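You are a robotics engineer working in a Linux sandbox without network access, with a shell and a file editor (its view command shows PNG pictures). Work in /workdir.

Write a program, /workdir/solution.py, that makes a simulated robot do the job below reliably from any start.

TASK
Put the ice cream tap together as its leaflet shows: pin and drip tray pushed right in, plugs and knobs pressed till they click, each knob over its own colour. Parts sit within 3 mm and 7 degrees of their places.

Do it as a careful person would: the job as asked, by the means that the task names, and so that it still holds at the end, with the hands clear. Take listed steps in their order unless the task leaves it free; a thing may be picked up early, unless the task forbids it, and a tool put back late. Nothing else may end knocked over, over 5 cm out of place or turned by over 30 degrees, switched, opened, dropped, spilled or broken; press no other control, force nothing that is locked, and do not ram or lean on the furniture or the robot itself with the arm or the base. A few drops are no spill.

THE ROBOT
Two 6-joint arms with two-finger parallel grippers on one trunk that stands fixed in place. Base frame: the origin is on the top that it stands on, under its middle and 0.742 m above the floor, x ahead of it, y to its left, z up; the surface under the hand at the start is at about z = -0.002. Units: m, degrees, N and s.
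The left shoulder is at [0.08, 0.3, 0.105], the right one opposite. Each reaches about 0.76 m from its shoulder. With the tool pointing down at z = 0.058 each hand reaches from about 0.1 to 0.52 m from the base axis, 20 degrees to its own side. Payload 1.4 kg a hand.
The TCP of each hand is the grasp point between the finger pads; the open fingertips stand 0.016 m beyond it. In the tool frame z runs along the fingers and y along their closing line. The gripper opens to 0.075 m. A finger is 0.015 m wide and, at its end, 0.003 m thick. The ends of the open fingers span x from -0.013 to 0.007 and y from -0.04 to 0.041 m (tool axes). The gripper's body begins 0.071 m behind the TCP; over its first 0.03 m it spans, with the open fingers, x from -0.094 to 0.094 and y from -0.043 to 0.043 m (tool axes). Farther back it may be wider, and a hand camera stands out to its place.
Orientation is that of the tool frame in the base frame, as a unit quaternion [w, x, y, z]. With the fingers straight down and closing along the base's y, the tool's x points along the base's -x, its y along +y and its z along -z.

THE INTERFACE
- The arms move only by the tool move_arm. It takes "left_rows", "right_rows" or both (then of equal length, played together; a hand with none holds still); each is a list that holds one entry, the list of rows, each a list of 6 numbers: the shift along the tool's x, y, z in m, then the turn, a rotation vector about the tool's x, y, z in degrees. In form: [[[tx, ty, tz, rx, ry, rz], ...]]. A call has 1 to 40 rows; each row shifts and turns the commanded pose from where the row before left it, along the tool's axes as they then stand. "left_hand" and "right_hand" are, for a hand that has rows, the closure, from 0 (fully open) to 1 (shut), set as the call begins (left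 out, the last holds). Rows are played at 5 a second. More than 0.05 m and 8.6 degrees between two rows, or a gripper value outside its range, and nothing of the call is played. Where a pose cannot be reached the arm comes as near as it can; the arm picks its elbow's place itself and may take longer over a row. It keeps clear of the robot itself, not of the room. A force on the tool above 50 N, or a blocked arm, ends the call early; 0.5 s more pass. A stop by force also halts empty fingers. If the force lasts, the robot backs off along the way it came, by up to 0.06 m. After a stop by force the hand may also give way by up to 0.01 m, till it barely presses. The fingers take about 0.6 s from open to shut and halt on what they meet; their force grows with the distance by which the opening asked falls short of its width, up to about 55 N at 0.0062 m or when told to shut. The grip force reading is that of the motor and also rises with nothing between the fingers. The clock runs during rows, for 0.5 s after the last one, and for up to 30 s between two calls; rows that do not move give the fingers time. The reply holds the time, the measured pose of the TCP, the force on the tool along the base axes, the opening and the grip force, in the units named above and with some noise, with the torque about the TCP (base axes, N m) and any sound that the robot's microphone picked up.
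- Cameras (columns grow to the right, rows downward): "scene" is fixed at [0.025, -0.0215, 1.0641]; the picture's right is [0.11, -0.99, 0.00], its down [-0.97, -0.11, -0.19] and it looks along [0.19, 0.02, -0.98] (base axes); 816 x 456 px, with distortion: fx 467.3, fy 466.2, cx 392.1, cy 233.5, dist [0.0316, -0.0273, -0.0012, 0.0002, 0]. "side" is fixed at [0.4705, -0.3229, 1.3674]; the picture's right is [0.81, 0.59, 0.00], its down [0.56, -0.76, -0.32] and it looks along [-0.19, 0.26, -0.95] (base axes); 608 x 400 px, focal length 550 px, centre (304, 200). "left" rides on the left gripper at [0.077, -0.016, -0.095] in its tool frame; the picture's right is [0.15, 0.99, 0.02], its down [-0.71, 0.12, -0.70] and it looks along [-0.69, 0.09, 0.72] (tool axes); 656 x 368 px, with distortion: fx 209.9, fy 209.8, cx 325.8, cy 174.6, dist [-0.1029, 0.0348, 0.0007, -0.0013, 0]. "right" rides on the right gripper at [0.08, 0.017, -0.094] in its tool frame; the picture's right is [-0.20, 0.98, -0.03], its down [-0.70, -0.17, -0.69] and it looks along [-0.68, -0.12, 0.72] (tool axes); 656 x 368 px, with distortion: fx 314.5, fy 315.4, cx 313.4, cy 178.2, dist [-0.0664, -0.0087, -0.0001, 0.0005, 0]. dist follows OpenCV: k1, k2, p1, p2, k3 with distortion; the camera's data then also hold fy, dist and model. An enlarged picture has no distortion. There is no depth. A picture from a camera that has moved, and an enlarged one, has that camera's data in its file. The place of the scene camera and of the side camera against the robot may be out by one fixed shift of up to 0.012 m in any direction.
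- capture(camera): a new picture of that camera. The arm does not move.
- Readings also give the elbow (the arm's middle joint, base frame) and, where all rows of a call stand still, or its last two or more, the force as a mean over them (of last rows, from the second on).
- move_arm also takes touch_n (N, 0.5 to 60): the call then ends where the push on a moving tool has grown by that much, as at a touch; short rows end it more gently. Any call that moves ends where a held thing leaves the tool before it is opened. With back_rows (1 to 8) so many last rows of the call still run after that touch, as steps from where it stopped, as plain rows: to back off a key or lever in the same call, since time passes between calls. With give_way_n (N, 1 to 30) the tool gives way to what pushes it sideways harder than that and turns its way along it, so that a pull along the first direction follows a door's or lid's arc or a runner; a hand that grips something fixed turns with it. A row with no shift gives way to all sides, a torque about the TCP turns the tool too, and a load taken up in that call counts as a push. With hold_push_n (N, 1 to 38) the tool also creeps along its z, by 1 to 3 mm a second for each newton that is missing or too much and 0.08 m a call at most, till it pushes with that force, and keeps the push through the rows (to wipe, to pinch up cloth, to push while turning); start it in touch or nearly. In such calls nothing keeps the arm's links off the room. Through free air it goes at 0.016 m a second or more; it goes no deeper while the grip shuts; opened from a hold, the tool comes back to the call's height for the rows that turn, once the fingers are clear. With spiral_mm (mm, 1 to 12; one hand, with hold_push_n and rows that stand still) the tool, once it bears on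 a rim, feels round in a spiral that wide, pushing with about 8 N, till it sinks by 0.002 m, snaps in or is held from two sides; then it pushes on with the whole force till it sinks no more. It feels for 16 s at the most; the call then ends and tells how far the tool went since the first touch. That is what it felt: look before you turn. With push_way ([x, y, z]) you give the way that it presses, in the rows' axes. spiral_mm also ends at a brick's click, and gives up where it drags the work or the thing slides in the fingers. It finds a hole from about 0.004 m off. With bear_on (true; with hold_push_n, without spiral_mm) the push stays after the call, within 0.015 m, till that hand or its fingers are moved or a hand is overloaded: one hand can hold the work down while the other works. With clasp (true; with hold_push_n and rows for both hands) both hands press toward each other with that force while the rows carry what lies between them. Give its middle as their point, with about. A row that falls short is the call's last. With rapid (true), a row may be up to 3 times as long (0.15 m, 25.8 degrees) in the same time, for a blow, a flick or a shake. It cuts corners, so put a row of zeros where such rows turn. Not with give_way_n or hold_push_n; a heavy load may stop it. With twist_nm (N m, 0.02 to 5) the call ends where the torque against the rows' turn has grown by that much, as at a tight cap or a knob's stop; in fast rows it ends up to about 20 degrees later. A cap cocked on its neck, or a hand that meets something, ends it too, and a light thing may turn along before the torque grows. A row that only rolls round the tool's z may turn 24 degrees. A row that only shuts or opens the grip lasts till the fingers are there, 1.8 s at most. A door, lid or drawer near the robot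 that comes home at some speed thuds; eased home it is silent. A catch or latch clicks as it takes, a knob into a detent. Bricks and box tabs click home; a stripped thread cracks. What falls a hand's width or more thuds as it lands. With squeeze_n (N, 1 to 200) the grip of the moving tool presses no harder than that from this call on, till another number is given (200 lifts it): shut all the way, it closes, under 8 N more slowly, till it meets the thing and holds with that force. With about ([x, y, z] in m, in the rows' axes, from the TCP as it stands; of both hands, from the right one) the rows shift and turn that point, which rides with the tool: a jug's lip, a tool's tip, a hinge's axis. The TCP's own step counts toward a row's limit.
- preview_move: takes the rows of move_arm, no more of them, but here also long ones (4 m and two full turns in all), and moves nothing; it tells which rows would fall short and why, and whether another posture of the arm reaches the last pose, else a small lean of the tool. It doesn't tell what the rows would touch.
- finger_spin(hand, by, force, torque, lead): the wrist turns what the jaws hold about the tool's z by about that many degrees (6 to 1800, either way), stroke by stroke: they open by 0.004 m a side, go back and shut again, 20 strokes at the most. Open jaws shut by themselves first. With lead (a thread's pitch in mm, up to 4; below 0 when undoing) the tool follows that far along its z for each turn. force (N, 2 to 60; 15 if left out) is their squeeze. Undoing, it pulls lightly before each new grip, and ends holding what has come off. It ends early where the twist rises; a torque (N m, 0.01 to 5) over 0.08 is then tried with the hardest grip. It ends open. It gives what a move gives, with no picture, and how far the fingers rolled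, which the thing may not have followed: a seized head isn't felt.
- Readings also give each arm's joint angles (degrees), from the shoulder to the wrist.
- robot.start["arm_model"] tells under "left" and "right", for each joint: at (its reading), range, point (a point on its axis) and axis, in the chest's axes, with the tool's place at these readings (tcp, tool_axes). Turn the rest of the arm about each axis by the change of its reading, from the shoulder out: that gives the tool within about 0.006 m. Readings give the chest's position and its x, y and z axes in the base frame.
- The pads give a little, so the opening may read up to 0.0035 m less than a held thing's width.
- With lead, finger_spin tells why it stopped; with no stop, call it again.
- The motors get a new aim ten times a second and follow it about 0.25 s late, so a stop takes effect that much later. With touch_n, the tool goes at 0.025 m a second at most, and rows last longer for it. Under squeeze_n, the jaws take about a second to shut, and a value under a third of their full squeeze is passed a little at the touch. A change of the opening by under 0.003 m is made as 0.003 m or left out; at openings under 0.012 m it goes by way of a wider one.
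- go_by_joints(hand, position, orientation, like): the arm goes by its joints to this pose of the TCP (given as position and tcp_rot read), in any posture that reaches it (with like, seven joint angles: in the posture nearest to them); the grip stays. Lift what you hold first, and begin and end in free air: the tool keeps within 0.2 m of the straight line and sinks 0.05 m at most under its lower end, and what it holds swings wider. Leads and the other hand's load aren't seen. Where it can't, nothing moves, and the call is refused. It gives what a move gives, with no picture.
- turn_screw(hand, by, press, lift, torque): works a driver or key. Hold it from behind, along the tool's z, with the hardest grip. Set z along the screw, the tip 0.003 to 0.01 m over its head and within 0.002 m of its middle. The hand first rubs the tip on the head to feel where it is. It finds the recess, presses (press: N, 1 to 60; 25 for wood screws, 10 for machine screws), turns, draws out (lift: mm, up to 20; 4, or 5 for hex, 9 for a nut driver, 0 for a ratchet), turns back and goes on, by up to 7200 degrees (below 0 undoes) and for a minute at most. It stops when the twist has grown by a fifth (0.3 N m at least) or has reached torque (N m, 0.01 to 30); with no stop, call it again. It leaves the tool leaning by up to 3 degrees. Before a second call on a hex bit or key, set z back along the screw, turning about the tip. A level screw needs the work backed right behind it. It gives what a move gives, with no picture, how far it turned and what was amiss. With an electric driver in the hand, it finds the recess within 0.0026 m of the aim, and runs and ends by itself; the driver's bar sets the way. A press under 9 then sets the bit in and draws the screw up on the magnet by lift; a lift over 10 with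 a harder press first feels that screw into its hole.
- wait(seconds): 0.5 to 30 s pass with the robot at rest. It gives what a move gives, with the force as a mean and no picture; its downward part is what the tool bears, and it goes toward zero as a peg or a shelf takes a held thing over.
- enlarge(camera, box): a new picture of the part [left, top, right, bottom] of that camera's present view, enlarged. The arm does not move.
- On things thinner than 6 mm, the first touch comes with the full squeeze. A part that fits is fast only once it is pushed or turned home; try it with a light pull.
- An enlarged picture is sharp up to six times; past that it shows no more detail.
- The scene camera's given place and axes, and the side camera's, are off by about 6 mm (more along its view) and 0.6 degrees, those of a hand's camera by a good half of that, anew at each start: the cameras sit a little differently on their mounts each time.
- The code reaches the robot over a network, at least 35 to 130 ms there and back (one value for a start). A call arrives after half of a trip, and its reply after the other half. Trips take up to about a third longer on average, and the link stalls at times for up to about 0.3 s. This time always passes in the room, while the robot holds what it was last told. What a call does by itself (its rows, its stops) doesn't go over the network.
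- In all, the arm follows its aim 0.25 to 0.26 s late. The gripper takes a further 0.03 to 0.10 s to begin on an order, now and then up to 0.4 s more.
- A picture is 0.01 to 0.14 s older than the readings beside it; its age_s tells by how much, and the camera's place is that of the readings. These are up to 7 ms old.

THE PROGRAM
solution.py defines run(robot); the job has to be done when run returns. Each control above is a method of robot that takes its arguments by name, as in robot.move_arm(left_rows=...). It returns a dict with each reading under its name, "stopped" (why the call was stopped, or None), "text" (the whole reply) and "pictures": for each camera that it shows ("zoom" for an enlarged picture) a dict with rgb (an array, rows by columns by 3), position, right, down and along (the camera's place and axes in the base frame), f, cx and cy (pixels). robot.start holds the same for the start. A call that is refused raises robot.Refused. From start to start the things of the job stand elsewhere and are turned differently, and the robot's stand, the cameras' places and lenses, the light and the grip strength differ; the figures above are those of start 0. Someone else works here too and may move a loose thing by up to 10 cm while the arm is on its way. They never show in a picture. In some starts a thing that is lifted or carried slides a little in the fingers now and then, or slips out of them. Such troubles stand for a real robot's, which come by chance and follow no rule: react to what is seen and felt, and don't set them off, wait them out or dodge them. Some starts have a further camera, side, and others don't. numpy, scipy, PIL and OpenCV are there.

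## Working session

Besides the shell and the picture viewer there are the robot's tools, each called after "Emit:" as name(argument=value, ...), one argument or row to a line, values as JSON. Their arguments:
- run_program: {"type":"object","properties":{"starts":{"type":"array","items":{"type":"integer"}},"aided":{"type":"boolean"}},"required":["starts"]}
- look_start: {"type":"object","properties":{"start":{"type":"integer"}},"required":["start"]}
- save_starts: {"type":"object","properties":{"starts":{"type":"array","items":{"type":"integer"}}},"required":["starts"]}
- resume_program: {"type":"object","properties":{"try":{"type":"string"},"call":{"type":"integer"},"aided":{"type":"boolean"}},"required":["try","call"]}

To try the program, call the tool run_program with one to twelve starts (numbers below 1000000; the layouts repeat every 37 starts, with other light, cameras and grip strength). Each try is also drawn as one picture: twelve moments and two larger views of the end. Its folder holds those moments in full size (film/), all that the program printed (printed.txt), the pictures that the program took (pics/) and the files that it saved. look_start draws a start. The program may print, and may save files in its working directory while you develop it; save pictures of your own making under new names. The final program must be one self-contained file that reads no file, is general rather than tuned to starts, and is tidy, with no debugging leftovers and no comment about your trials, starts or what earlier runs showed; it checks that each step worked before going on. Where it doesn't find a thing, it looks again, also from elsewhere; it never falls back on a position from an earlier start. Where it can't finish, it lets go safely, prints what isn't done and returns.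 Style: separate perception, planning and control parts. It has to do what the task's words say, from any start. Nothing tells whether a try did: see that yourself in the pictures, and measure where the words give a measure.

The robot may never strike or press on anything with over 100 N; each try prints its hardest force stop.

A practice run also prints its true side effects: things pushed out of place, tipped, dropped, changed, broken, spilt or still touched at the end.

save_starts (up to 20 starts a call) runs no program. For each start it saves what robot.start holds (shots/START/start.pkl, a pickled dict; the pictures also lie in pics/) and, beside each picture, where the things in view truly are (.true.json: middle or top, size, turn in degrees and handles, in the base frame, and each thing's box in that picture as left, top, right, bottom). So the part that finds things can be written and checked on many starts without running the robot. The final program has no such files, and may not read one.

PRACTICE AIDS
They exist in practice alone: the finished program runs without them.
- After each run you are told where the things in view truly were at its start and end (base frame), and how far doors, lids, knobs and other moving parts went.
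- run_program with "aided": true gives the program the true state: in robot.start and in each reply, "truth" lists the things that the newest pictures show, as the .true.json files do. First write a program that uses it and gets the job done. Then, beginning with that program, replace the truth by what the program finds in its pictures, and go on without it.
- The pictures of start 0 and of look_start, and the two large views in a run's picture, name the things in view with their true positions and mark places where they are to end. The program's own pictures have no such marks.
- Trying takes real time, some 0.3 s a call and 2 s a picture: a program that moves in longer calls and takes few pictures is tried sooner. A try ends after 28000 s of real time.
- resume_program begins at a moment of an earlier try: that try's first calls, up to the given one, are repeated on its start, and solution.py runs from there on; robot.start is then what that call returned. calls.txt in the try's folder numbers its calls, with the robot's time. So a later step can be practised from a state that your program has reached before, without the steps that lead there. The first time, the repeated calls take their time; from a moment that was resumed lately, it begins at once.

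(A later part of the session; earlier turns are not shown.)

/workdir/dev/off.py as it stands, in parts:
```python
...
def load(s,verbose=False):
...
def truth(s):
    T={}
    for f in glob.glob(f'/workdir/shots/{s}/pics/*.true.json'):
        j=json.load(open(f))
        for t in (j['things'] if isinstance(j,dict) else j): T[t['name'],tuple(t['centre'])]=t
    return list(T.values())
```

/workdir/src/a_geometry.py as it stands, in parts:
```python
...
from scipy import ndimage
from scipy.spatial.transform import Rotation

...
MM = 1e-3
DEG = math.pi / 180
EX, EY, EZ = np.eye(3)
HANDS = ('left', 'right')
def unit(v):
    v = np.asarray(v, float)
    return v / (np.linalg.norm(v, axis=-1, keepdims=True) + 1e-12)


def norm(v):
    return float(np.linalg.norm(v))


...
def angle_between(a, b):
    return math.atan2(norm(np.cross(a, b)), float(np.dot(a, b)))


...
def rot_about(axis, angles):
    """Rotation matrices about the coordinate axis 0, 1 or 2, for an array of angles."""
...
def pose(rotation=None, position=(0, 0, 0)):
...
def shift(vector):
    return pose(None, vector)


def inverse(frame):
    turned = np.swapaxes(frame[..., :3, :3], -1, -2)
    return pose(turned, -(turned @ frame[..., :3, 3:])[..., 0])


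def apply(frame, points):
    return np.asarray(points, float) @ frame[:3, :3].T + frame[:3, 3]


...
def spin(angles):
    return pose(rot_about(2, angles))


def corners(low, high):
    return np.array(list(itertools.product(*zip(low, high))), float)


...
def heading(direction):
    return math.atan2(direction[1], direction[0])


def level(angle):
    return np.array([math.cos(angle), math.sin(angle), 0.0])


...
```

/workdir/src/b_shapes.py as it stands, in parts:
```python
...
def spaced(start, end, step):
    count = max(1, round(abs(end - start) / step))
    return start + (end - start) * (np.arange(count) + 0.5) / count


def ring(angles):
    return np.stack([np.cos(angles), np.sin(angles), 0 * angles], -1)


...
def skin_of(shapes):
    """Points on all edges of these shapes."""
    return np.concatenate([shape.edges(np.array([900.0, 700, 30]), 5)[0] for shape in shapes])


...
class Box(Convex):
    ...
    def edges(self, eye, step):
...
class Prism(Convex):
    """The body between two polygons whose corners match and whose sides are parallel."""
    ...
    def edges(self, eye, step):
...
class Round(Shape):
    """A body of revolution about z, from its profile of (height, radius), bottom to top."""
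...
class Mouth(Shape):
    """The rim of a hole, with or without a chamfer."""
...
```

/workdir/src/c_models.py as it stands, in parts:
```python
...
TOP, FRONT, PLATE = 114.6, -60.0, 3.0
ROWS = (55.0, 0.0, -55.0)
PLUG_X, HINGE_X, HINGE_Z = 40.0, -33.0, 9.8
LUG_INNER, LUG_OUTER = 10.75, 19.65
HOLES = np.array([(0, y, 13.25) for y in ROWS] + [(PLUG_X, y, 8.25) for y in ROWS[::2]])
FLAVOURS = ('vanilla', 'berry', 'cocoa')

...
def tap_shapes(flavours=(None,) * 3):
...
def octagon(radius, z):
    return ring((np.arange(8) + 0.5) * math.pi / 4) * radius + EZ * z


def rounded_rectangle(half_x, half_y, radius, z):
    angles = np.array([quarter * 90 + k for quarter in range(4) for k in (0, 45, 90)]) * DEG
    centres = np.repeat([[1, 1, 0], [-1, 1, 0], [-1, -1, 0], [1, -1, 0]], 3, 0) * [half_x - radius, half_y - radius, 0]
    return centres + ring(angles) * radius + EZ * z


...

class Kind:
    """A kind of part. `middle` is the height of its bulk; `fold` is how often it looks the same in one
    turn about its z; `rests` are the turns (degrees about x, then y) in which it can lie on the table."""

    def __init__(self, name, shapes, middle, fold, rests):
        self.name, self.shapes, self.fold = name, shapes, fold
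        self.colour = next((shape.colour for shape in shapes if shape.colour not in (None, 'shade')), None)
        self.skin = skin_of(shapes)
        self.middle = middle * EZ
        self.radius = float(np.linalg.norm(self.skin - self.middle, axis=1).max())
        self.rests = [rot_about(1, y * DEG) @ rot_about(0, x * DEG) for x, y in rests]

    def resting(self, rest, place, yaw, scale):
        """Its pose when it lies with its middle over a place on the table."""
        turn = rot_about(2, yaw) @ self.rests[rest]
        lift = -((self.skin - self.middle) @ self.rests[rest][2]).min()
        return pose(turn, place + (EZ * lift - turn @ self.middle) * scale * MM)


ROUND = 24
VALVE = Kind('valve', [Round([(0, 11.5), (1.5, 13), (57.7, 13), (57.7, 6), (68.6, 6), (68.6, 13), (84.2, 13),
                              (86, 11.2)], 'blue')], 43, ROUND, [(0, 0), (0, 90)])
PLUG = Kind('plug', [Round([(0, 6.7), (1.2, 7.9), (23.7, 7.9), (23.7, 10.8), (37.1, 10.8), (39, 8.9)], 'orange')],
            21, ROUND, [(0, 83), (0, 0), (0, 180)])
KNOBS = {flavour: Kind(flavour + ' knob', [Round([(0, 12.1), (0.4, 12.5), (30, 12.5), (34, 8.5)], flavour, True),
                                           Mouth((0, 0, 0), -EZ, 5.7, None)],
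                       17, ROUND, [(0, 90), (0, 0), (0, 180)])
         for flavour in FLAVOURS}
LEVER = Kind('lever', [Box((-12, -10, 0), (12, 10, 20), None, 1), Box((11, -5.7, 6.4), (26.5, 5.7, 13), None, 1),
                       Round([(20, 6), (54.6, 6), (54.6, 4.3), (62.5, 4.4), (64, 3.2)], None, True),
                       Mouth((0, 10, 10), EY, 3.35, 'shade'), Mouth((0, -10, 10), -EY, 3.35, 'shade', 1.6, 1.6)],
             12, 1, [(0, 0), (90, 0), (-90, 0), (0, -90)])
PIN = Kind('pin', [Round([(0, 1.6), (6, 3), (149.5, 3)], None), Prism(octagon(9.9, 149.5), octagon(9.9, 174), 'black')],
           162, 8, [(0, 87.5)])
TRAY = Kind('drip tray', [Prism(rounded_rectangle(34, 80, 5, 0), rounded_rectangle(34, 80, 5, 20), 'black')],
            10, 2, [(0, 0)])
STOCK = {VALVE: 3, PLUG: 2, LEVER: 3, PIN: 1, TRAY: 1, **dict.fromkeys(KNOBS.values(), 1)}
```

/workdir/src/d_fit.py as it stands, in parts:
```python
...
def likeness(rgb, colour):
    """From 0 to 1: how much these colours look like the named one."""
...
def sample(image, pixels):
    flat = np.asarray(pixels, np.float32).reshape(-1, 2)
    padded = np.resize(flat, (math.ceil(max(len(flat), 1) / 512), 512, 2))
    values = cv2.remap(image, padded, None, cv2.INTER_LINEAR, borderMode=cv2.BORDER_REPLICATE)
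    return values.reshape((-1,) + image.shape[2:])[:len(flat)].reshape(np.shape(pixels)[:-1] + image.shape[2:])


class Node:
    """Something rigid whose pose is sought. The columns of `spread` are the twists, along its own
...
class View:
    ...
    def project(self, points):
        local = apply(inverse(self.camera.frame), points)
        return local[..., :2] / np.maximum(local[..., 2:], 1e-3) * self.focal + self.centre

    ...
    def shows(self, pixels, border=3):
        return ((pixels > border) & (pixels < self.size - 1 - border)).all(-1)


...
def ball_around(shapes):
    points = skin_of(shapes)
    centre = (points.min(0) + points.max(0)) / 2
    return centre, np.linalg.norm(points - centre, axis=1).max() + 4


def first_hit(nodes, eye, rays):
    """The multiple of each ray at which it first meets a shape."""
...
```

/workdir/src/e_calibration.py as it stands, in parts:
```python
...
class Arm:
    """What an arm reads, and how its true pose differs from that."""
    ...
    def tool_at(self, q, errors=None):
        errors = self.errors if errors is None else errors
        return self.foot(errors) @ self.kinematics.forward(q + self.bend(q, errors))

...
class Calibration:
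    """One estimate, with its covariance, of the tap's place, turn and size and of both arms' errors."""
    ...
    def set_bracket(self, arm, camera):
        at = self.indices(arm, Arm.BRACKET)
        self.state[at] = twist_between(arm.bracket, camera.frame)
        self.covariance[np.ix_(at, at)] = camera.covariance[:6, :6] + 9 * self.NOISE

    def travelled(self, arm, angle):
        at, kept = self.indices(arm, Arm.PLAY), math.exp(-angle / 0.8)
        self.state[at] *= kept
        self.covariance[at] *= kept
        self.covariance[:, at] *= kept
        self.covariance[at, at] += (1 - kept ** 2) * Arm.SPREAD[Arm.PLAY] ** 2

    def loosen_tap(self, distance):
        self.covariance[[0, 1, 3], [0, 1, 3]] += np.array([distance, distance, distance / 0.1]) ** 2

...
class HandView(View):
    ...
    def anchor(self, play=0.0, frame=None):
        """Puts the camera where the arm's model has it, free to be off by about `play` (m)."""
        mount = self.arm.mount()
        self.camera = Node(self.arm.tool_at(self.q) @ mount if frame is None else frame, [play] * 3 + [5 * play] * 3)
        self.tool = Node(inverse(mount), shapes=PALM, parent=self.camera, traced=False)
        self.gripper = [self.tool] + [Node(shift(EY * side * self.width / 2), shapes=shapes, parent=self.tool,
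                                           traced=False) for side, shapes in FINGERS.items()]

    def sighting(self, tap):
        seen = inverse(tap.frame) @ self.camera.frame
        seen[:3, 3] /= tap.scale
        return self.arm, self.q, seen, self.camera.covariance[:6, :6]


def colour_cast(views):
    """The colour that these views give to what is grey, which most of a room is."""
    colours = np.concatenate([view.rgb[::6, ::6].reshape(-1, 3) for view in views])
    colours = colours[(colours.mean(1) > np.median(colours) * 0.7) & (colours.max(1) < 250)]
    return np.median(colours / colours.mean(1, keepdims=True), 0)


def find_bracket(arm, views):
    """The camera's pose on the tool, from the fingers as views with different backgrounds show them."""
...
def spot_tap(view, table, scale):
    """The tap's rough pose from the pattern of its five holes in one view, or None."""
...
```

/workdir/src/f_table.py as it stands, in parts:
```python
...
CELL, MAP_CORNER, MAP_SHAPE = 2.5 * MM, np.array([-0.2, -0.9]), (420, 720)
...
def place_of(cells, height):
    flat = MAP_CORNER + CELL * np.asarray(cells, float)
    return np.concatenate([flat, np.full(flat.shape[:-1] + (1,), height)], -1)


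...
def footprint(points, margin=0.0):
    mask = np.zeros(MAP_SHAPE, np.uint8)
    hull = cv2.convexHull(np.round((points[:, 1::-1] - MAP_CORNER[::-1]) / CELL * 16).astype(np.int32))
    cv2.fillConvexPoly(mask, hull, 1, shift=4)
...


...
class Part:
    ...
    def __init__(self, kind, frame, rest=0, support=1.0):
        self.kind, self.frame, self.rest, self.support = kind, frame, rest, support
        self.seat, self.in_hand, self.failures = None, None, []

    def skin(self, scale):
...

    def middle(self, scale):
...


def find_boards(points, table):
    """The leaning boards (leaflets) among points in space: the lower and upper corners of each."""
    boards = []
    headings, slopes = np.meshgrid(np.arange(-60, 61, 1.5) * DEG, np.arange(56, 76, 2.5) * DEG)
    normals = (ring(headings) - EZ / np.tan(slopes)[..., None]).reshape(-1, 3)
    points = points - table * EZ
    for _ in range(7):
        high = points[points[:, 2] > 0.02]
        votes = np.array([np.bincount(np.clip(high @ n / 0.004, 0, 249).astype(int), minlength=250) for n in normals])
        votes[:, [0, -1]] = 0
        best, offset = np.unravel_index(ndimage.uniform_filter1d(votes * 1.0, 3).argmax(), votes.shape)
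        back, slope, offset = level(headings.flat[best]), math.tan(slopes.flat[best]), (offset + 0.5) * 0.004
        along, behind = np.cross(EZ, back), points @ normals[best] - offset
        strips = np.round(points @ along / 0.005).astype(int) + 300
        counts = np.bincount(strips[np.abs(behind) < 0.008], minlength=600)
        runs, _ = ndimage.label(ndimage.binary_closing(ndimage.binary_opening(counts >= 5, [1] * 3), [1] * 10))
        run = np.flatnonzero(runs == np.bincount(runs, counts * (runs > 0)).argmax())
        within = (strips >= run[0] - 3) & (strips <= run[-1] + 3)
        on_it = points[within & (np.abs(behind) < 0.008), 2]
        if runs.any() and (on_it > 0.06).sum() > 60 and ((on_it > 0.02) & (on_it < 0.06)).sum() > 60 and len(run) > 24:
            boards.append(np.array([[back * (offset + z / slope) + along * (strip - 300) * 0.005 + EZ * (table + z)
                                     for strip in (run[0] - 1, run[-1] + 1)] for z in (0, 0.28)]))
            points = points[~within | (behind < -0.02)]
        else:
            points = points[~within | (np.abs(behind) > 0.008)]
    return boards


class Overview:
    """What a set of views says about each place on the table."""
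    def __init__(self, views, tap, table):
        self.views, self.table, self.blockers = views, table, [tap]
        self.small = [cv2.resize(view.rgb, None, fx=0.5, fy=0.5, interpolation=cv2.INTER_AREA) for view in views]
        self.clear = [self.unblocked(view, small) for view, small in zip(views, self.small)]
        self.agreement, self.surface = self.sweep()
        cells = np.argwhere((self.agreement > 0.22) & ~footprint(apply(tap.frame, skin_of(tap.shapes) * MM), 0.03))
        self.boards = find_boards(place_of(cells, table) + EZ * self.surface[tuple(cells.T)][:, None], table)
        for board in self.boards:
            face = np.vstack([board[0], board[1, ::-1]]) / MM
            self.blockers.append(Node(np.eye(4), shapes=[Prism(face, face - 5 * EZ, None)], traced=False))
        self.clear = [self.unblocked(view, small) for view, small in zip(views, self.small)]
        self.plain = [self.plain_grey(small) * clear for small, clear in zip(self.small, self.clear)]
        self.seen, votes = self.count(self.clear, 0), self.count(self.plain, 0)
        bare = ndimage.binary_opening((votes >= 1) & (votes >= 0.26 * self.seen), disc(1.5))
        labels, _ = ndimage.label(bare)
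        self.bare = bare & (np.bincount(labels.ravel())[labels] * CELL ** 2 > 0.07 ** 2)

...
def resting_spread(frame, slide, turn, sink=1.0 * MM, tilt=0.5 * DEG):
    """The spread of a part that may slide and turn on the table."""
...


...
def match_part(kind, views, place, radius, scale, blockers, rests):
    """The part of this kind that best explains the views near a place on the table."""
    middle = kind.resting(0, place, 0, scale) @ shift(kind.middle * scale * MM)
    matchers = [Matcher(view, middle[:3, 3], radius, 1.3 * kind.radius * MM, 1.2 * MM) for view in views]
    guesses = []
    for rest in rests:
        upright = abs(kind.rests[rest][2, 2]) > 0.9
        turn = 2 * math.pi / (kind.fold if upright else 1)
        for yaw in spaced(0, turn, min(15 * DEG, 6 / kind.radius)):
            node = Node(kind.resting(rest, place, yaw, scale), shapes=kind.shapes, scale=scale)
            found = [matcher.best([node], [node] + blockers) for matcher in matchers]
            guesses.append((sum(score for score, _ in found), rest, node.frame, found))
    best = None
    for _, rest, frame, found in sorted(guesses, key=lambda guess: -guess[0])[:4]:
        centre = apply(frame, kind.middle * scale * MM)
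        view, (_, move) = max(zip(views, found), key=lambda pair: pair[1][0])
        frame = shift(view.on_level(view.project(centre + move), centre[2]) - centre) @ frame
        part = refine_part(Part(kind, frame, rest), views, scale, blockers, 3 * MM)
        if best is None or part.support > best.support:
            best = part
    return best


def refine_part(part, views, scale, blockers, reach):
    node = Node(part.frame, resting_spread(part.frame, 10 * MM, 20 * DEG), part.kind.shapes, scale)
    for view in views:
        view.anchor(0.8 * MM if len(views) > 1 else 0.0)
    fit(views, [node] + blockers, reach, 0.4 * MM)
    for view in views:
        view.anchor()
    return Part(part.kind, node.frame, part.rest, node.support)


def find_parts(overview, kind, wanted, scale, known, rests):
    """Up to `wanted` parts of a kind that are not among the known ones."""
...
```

View /workdir/tmp/m.png

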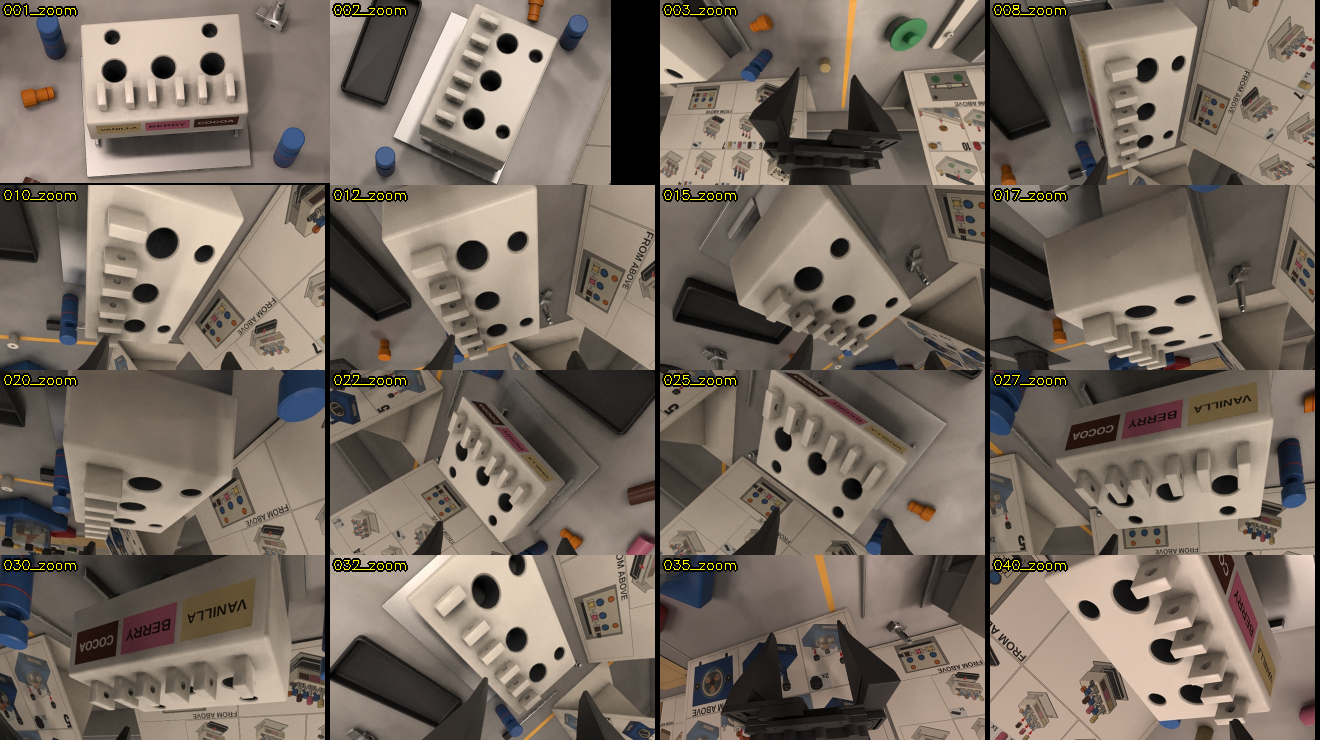

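```bash
cd /workdir && export OMP_NUM_THREADS=1 && python3 -c "
import sys;sys.path.insert(0,'dev')
from off import *
import collections
C=collections.Counter()
for s in range(20):
    for t in truth(s): C[t['name'],t.get('tilt')]+=1
print(sorted(C.items()))
from f_table import *
for s in (0,9,19,3):
    st,arms,cal,views=pickle.load(open(f'tmp/sv{s}.pkl','rb'))
    for v in views: v.rgb=v.rgb.astype(np.float32)
    t=time.time();o=Overview(views,Node(cal.tap,shapes=tap_shapes(),scale=cal.scale,traced=False),cal.state[2]);print(s,time.time()-t,cal.state[:5])
    for b in o.boards: print('  ',b[0,:,:2].ravel().round(3),round(norm(b[0,1]-b[0,0]),3),round(heading(b[1,0]-b[0,0])/DEG))
"
```

```text
[(('bleed plug', 0), 1), (('bleed plug', 83), 39), (('draw lever', 0), 60), (('draw valve', 0), 60), (('drip tray', 0), 20), (('glasswasher sump', 0), 1), (('ice cream tap', 0), 2), (('leaflet', 0), 1), (('lever knob', 0), 6), (('lever knob', 90), 54), (('pivot pin', 2), 2), (('pivot pin', 3), 18), (('pump roller', 0), 7), (('rinse arm', 0), 1), (('rinse jet', 0), 15), (('spindle nut', 0), 10), (('sump filter', 0), 17), (('thumb nut', 0), 5), (('worn roller', 0), 1)]
0 1.7580842971801758 [ 0.3933  0.0155 -0.0033  0.179   0.9884]
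   [ 0.581 -0.203  0.495  0.26 ] 0.47 10
   [ 0.49  -0.504  0.42  -0.177] 0.335 12
9 1.847001552581787 [ 0.4066 -0.0087 -0.0045  0.0104  1.0057]
   [ 0.562 -0.227  0.526  0.227] 0.455 4
   [ 0.456 -0.671  0.421 -0.223] 0.45 4
   [0.69  0.266 0.781 0.444] 0.2 -27
   [0.498 0.453 0.492 0.703] 0.25 1
19 1.6932759284973145 [ 0.4339 -0.3536 -0.0033  0.1469  1.031 ]
   [ 0.606 -0.592  0.512  0.   ] 0.6 9
   [0.49  0.107 0.444 0.539] 0.435 6
   [ 0.525 -0.136  0.446  0.019] 0.175 27
3 1.849658727645874 [ 0.4038 -0.0838 -0.0036 -0.1894  1.0066]
   [ 0.503 -0.302  0.585  0.136] 0.445 -11
   [ 0.284 -0.694  0.372 -0.278] 0.425 -12
   [0.623 0.316 0.694 0.761] 0.45 -9
```

```bash
cd /workdir && python3 - <<'EOF'
import re
p='src/a_geometry.py';s=open(p).read()
s=s.replace("from scipy.spatial.transform import Rotation","from scipy.sparse.csgraph import dijkstra\nfrom scipy.spatial import cKDTree\nfrom scipy.spatial.transform import Rotation")
open(p,'w').write(s)

p='src/f_table.py';s=open(p).read()
s=s.replace('''def find_boards(points, table):
    """The leaning boards (leaflets) among points in space: the lower and upper corners of each."""''','''def find_boards(points, table, facing):
    """The boards (leaflets) that lean back about that way: the lower and upper corners of each."""''')
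s=s.replace("np.meshgrid(np.arange(-60, 61, 1.5) * DEG,","np.meshgrid(facing + np.arange(-15, 16, 1.0) * DEG,")
s=s.replace('''        self.boards = find_boards(place_of(cells, table) + EZ * self.surface[tuple(cells.T)][:, None], table)
''','''        cloud = place_of(cells, table) + EZ * self.surface[tuple(cells.T)][:, None]
        self.boards = find_boards(cloud, table, heading(tap.frame[:3, 0]))
''')
s=s.replace('''        self.seat, self.in_hand, self.failures = None, None, []
''','''        self.seat, self.in_hand = None, None

    def node(self, scale, spread=None):
        return Node(self.frame, spread, self.kind.shapes, scale, traced=spread is not None)
''')
s=s.replace("node = Node(part.frame, resting_spread(part.frame, 10 * MM, 20 * DEG), part.kind.shapes, scale)","node = part.node(scale, resting_spread(part.frame, 10 * MM, 20 * DEG))")
open(p,'w').write(s)

p='src/c_models.py';s=open(p).read()
a=s.index('class Kind:')
s=s[:a]+'''class Kind:
    """A kind of part. `middle` is the height of its bulk; `fold` is how often it looks the same in one
    turn about its z; `rests` are the turns (degrees about x, then y) in which it can lie on the table;
    `grips` are the points at which to pinch it, and `width` is its width there."""

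    def __init__(self, name, shapes, middle, fold, rests, grips, width):
        self.name, self.shapes, self.fold = name, shapes, fold
        self.grips, self.width = np.array(grips, float), width
        self.colour = next((shape.colour for shape in shapes if shape.colour not in (None, 'shade')), None)
        self.skin = skin_of(shapes)
        outlines = np.concatenate([shape.edges(900 * level(k * math.pi / 3), 4)[0] for shape in shapes for k in range(3)])
        self.cover = outlines[np.unique(np.floor(outlines / 11), axis=0, return_index=True)[1]]
        self.middle = middle * EZ
        self.radius = float(np.linalg.norm(self.skin - self.middle, axis=1).max())
        self.rests = [rot_about(1, y * DEG) @ rot_about(0, x * DEG) for x, y in rests]
        self.turns = spin(np.arange(fold) * 2 * math.pi / fold)

    def resting(self, rest, place, yaw, scale):
        """Its pose when it lies with its middle over a place on the table."""
        turn = rot_about(2, yaw) @ self.rests[rest]
        lift = -((self.skin - self.middle) @ self.rests[rest][2]).min()
        return pose(turn, place + (EZ * lift - turn @ self.middle) * scale * MM)

    def yaws(self, rest, step):
        """The turns on the table in which it looks different."""
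        upright = abs(self.rests[rest][2, 2]) > 0.9
        return spaced(0, 2 * math.pi / (self.fold if upright else 1), step)


ROUND = 24
VALVE = Kind('valve', [Round([(0, 11.5), (1.5, 13), (57.7, 13), (57.7, 6), (68.6, 6), (68.6, 13), (84.2, 13),
                              (86, 11.2)], 'blue')], 43, ROUND, [(0, 0), (0, 90)], [(0, 0, 76)], 26)
PLUG = Kind('plug', [Round([(0, 6.7), (1.2, 7.9), (23.7, 7.9), (23.7, 10.8), (37.1, 10.8), (39, 8.9)], 'orange')],
            21, ROUND, [(0, 83), (0, 0), (0, 180)], [(0, 0, 31)], 21.6)
KNOBS = {flavour: Kind(flavour + ' knob', [Round([(0, 12.1), (0.4, 12.5), (30, 12.5), (34, 8.5)], flavour, True),
                                           Mouth((0, 0, 0), -EZ, 5.7, None)],
                       17, ROUND, [(0, 90), (0, 0), (0, 180)], [(0, 0, 17)], 25)
         for flavour in FLAVOURS}
LEVER = Kind('lever', [Box((-12, -10, 0), (12, 10, 20), None, 1), Box((11, -5.7, 6.4), (26.5, 5.7, 13), None, 1),
                       Round([(20, 6), (SHOULDER, 6), (SHOULDER, 4.3), (62.5, 4.4), (64, 3.2)], None, True),
                       Mouth((0, 10, 10), EY, 3.35, 'shade'), Mouth((0, -10, 10), -EY, 3.35, 'shade', 1.6, 1.6)],
             12, 1, [(0, 0), (90, 0), (-90, 0), (0, -90)], [(0, 0, 42)], 12)
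PIN = Kind('pin', [Round([(0, 1.6), (6, 3), (149.5, 3)], None), Prism(octagon(9.9, 149.5), octagon(9.9, 174), 'black')],
           162, 8, [(0, 87.5)], [(0, 0, 162)], 18.3)
TRAY = Kind('drip tray', [Prism(rounded_rectangle(34, 80, 5, 0), rounded_rectangle(34, 80, 5, 20), 'black')],
            10, 2, [(0, 0)], [(-33, y, 13) for y in (-25, 0, 25)], 2)
STOCK = {TRAY: 1, VALVE: 3, PLUG: 2, **dict.fromkeys(KNOBS.values(), 1), PIN: 1, LEVER: 3}


class Seat:
    """A part's place in the tap, and the way into it. Counted back from home, the part first meets the
    tap at `entry`, stays in by itself from `caught` on, and is let go at `release`. `lead` is its end
    that goes in first; `tail` is where it is pushed."""

    def __init__(self, kind, place, way, entry, caught, release, lead, tail, axes=None, clicks=False):
        self.kind, self.place, self.way, self.axes, self.clicks = kind, np.array(place, float), way, axes, clicks
        self.entry, self.caught, self.release = entry, caught, release
        self.lead, self.tail = np.array(lead, float), np.array(tail, float)
        self.part, self.done = None, False


def leaflet_steps(flavours):
    """The seats, step by step as the leaflet shows them."""
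    return [[Seat(VALVE, (0, y, TOP - 53.5), -EZ, 53.5, 40, 1, (0, 0, 0), (0, 0, 86)) for y in ROWS],
            [Seat(PLUG, (PLUG_X, y, TOP - 23.7), -EZ, 23.7, 17, 9, (0, 0, 0), (0, 0, 39), clicks=True)
             for y in ROWS[::2]],
            [Seat(LEVER, (HINGE_X, y, TOP), EX, 25, 2.5, 0, (20, 0, 10), (-12, 0, 12)) for y in ROWS],
            [Seat(PIN, (HINGE_X, ROWS[2] - LUG_OUTER + 149.5, TOP + HINGE_Z), EY, 149.5, 100, 25, (0, 0, 0), (0, 0, 174),
                  rot_about(0, math.pi / 2))],
            [Seat(KNOBS[flavour], (HINGE_X, y, TOP + SHOULDER), -EZ, 64 - SHOULDER, 6, 0, (0, 0, 0), (0, 0, 34), clicks=True)
             for y, flavour in zip(ROWS, flavours)],
            [Seat(TRAY, (-36, 0, PLATE), EX, 56, 56, 50, (34, 0, 10), (-34, 0, 14))]]
'''
s=s.replace("LUG_INNER, LUG_OUTER = 10.75, 19.65","LUG_INNER, LUG_OUTER, SHOULDER = 10.75, 19.65, 54.6")
s=s.replace("FLAVOURS = ","BASE = corners((-95, -100, 0), (60, 100, PLATE))\nFLAVOURS = ")
open(p,'w').write(s)
p='src/f_table.py';s=open(p).read()
s=s.replace('''        upright = abs(kind.rests[rest][2, 2]) > 0.9
        turn = 2 * math.pi / (kind.fold if upright else 1)
        for yaw in spaced(0, turn, min(15 * DEG, 6 / kind.radius)):''','''        for yaw in kind.yaws(rest, min(15 * DEG, 6 / kind.radius)):''')
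open(p,'w').write(s)
EOF
cat > src/g_world.py <<'EOF'
from f_table import *

# ======================================================================================
# Perception: all that is known of the bench, and how new pictures change it
# ======================================================================================

PINCH = shift(10 * MM * EZ)


class World:
    def __init__(self, start):
        self.arms = [Arm(hand, start) for hand in HANDS]
        self.calibration = Calibration(self.arms)
        self.shapes, self.flavours, self.tap_known = tap_shapes(), None, False
        self.parts, self.overview = [], None
        self.clutter, self.covered = np.zeros(MAP_SHAPE, np.float32), np.ones(MAP_SHAPE, bool)

    @property
    def table(self):
        return self.calibration.state[2]

    @property
    def scale(self):
        return self.calibration.scale

    def other(self, arm):
        return self.arms[arm is self.arms[0]]

    def on_tap(self, points):
        return apply(self.calibration.tap, np.asarray(points, float) * self.scale * MM)

    def way(self, seat):
        return self.calibration.tap[:3, :3] @ seat.way

    def seat_frame(self, seat, short=0.0):
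        return self.calibration.tap @ pose(seat.axes, (seat.place - seat.way * short) * self.scale * MM)

    def offset(self, seat, part):
        """How far a part is short of its seat and beside the way in (mm), and by how much it is turned."""
        frame = inverse(self.calibration.tap) @ part.frame
        home = pose(seat.axes, seat.place)
        miss = apply(frame, seat.lead * self.scale * MM) / (self.scale * MM) - apply(home, seat.lead)
        axis = 2 if part.kind.fold > 2 else 0
        turned = angle_between(frame[:3, axis], home[:3, axis])
        if part.kind.fold == 2:
            flipped = apply(frame, seat.lead * [-1, -1, 1] * self.scale * MM) / (self.scale * MM) - apply(home, seat.lead)
            miss, turned = (miss, turned) if turned < math.pi / 2 else (flipped, math.pi - turned)
        return -miss @ seat.way, norm(np.cross(miss, seat.way)), max(turned, angle_between(frame[:3, 2], home[:3, 2]))

    def loose(self, kind):
        return [part for part in self.parts if part.kind is kind and part.seat is None and part.in_hand is None]

    def tap_node(self, traced=False):
        return Node(self.calibration.tap, shapes=self.shapes, scale=self.scale, traced=traced)

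    def part_nodes(self, without=None):
        return [part.node(self.scale) for part in self.parts if part is not without]

    def blockers(self, without=None):
        return [self.tap_node()] + self.part_nodes(without)

    def note(self, reply):
        for arm in self.arms:
            before = arm.q
            arm.note(reply)
            self.calibration.travelled(arm, norm(arm.q - before))
            if arm.held:
                arm.held.frame = arm.tool @ arm.held.in_hand

    def heights(self, without=None):
        """The height of everything over the table, but for one part and for what the hands hold."""
        heights = self.clutter.copy()
        heights[footprint(ring(np.arange(12) * math.pi / 6) * 0.045)] = 0.7
        heights[footprint(self.on_tap(BASE))] = PLATE * MM * self.tap_known
        nodes = [self.tap_node()] * self.tap_known
        nodes += [part.node(self.scale) for part in self.parts if part is not without and part.in_hand is None]
        for node in nodes:
            centre, radius = ball_around(tuple(node.shapes))
            centre = apply(node.frame, centre * self.scale * MM)
            cells = np.argwhere(footprint(centre + corners((-1, -1, 0), (1, 1, 0)) * radius * self.scale * MM))
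            eye = centre * [1, 1, 0] + EZ * (self.table + 20)
            tops = 20 * (1 - first_hit([node], eye, place_of(cells, self.table) - eye))
            np.maximum.at(heights, tuple(cells.T), tops)
        return heights

    # The tap and the arms

    def learn_cameras(self, views):
        for arm in self.arms:
            own = [view for view in views if view.arm is arm]
            arm.white = colour_cast(own)
            for view in own:
                view.rgb /= arm.white.astype(np.float32)
            self.calibration.set_bracket(arm, find_bracket(arm, own))

    def sight_tap(self, view, play, frame=None, blockers=()):
        """The sighting of the tap in a view, as a list of one or none."""
        view.anchor(play)
        tap = Node(self.calibration.tap if frame is None else frame, shapes=self.shapes, scale=self.scale)
        fit([view], [tap] + list(blockers), min(play, 5 * MM), 0.3 * MM)
        return [view.sighting(tap)] * (tap.support > 0.36 and tap.points > 50)

    def absorb(self, sightings, rounds=2):
        """Refines the calibration; the parts in the tap go with the tap."""
        before = self.calibration.tap
        self.calibration.absorb(sightings, rounds)
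        self.carry_with_tap(before)

    def carry_with_tap(self, before):
        for part in self.parts:
            if part.seat:
                part.frame = self.calibration.tap @ inverse(before) @ part.frame

    def find_tap(self, views):
        """Finds the tap wherever it stands. Tells whether it was seen."""
        sightings, frame = [], None
        for view in views:
            view.anchor()
            rough = spot_tap(view, self.table, self.scale)
            found = [] if rough is None else self.sight_tap(view, 20 * MM, rough)
            sightings, frame = sightings + found, rough if found else frame
        if sightings:
            before = self.calibration.tap
            self.calibration.state[[0, 1, 3]] = *frame[:2, 3], heading(frame[:3, 0])
            self.calibration.loosen_tap(0.05)
            self.carry_with_tap(before)
            self.absorb(sightings, 6)
            self.tap_known = True
        return bool(sightings)

    def track_tap(self, views, play=4 * MM, blockers=()):
        """Refines the calibration by those views that show the tap. Tells how many did."""
        blockers = self.part_nodes() + list(blockers)
        sightings = [found for view in views for found in self.sight_tap(view, play, blockers=blockers)]
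        self.absorb(sightings, 2 + 2 * (len(views) > 2))
        for view in views:
            view.anchor()
        return len(sightings)

    def read_labels(self, views):
        """The flavours of the three labels from left to right, or None where the views leave it open."""
        likes, blockers = np.zeros((3, 3)), self.blockers()
        spots = np.array([(FRONT - 1, y, TOP - 24.3 + z) for y in range(-20, 21, 4) for z in (-11, -8, 8, 11)])
        for view, (row, y) in itertools.product(views, enumerate(ROWS)):
            points, eye = self.on_tap(spots + EY * y), view.camera.frame[:3, 3]
            pixels = view.project(points)
            shown = view.shows(pixels) & (first_hit(blockers + view.gripper, eye, points - eye) > 1)
            if unit(points[0] - eye) @ self.calibration.tap[:3, 0] > 0.25:
                likes[row] += [np.mean(likeness(sample(view.rgb, pixels), flavour) * shown) for flavour in FLAVOURS]
        rated = sorted((likes[range(3), order].sum(), order) for order in itertools.permutations(range(3)))
        if rated[-1][0] > 1.3 * rated[-2][0] + 0.3:
            self.flavours = [FLAVOURS[k] for k in rated[-1][1]]
            self.shapes = tap_shapes(self.flavours)
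        return self.flavours

    # The table

    def take_stock(self, views):
        """Starts afresh with the loose parts that a round of views shows."""
        self.overview = Overview(views, self.tap_node(), self.table)
        self.parts = [part for part in self.parts if part.seat]
        for kind in STOCK:
            wanted = self.missing(kind)
            if wanted:
                rests = [0] if kind is LEVER else range(len(kind.rests))
                self.parts += find_parts(self.overview, kind, wanted, self.scale, self.parts, rests)[:wanted]
        self.draw_map()

    def missing(self, kind):
        return STOCK[kind] - sum(part.kind is kind for part in self.parts)

    def explained(self):
        mask = footprint(self.on_tap(BASE), 15 * MM)
        for part in self.parts:
            mask |= footprint(part.skin(self.scale), 12 * MM)
        return mask

    def draw_map(self):
        self.clutter, self.covered = self.overview.heights(self.explained())
        for arm in self.arms:
            foot = footprint(arm.kinematics.base + ring(np.arange(12) * math.pi / 6) * [0.08, 0.14, 0])
            self.clutter[foot] = np.minimum(self.clutter[foot], 0.02)

    def recognise(self, kind, views, place, radius):
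        """The part of this kind that close views show near a place on the table, or None."""
        near = [part for part in self.loose(kind) if norm(part.middle(self.scale)[:2] - place[:2]) < radius]
        blockers = self.blockers(near[0] if near else None)
        part = match_part(kind, views, np.array([*place[:2], self.table]), radius, self.scale, blockers,
                          range(len(kind.rests)))
        return part if part.support > 0.42 else None

    # Parts in a hand and in the tap

    def watch_held(self, views, slack):
        """Refines how the part lies in the hand that took the first view. `slack` (1 at most) is how
        unsure that is. Tells how well the views bear it out."""
        arm = views[0].arm
        part, best = arm.held, None
        spread = np.array([4 * MM, 0.7 * MM, 4 * MM, 2 * DEG, 10 * DEG, 2 * DEG])
        own_spread = np.array([0, 0, 0, 0, 0, 10 * DEG * (part.kind is LEVER)])
        for tilt, reach in ((0, 3 + 4 * slack), (0, 12), (-15, 8), (15, 8), (-35, 8), (35, 8)):
            for view in views:
                view.anchor(0.5 * MM * (len(views) > 1))
            grip = Node(PINCH @ pose(rot_about(1, tilt * DEG)), spread, parent=views[0].tool)
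            held = Node(inverse(PINCH) @ part.in_hand, own_spread, part.kind.shapes, self.scale, parent=grip)
            scene = [self.tap_node(len(views) > 1)] + self.part_nodes(part) + views[0].gripper
            fit(views, [held] + scene, reach * MM)
            if best is None or held.support > best.support + 0.05:
                best = held
            if best.support > 0.5:
                break
        if best.support > 0.3:
            part.in_hand = inverse(arm.tool_at(views[0].q)) @ best.frame
            part.frame = arm.tool @ part.in_hand
        return best.support

    def watch_seated(self, seat, views):
        """Refines where a part sits that was put in its seat. Tells how well the views bear it out."""
        part, best = seat.part, None
        way, short = self.way(seat), self.offset(seat, seat.part)[0]
        spread = np.column_stack([np.diag([1.5 * MM] * 3 + [3 * DEG] * 3), np.r_[way @ part.frame[:3, :3] * 0.01, 0, 0, 0]])
        blockers = self.blockers(part)
        for advance in sorted(np.arange(short, -8, -5), key=abs)[:14]:
            node = Node(shift(way * advance * self.scale * MM) @ part.frame, spread, part.kind.shapes, self.scale)
            fit(views, [node] + blockers, 4 * MM)
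            if best is None or node.support > best.support:
                best = node
        if best.support > 0.3:
            part.frame = best.frame
        return best.support
EOF
```

```text
(no output)
```

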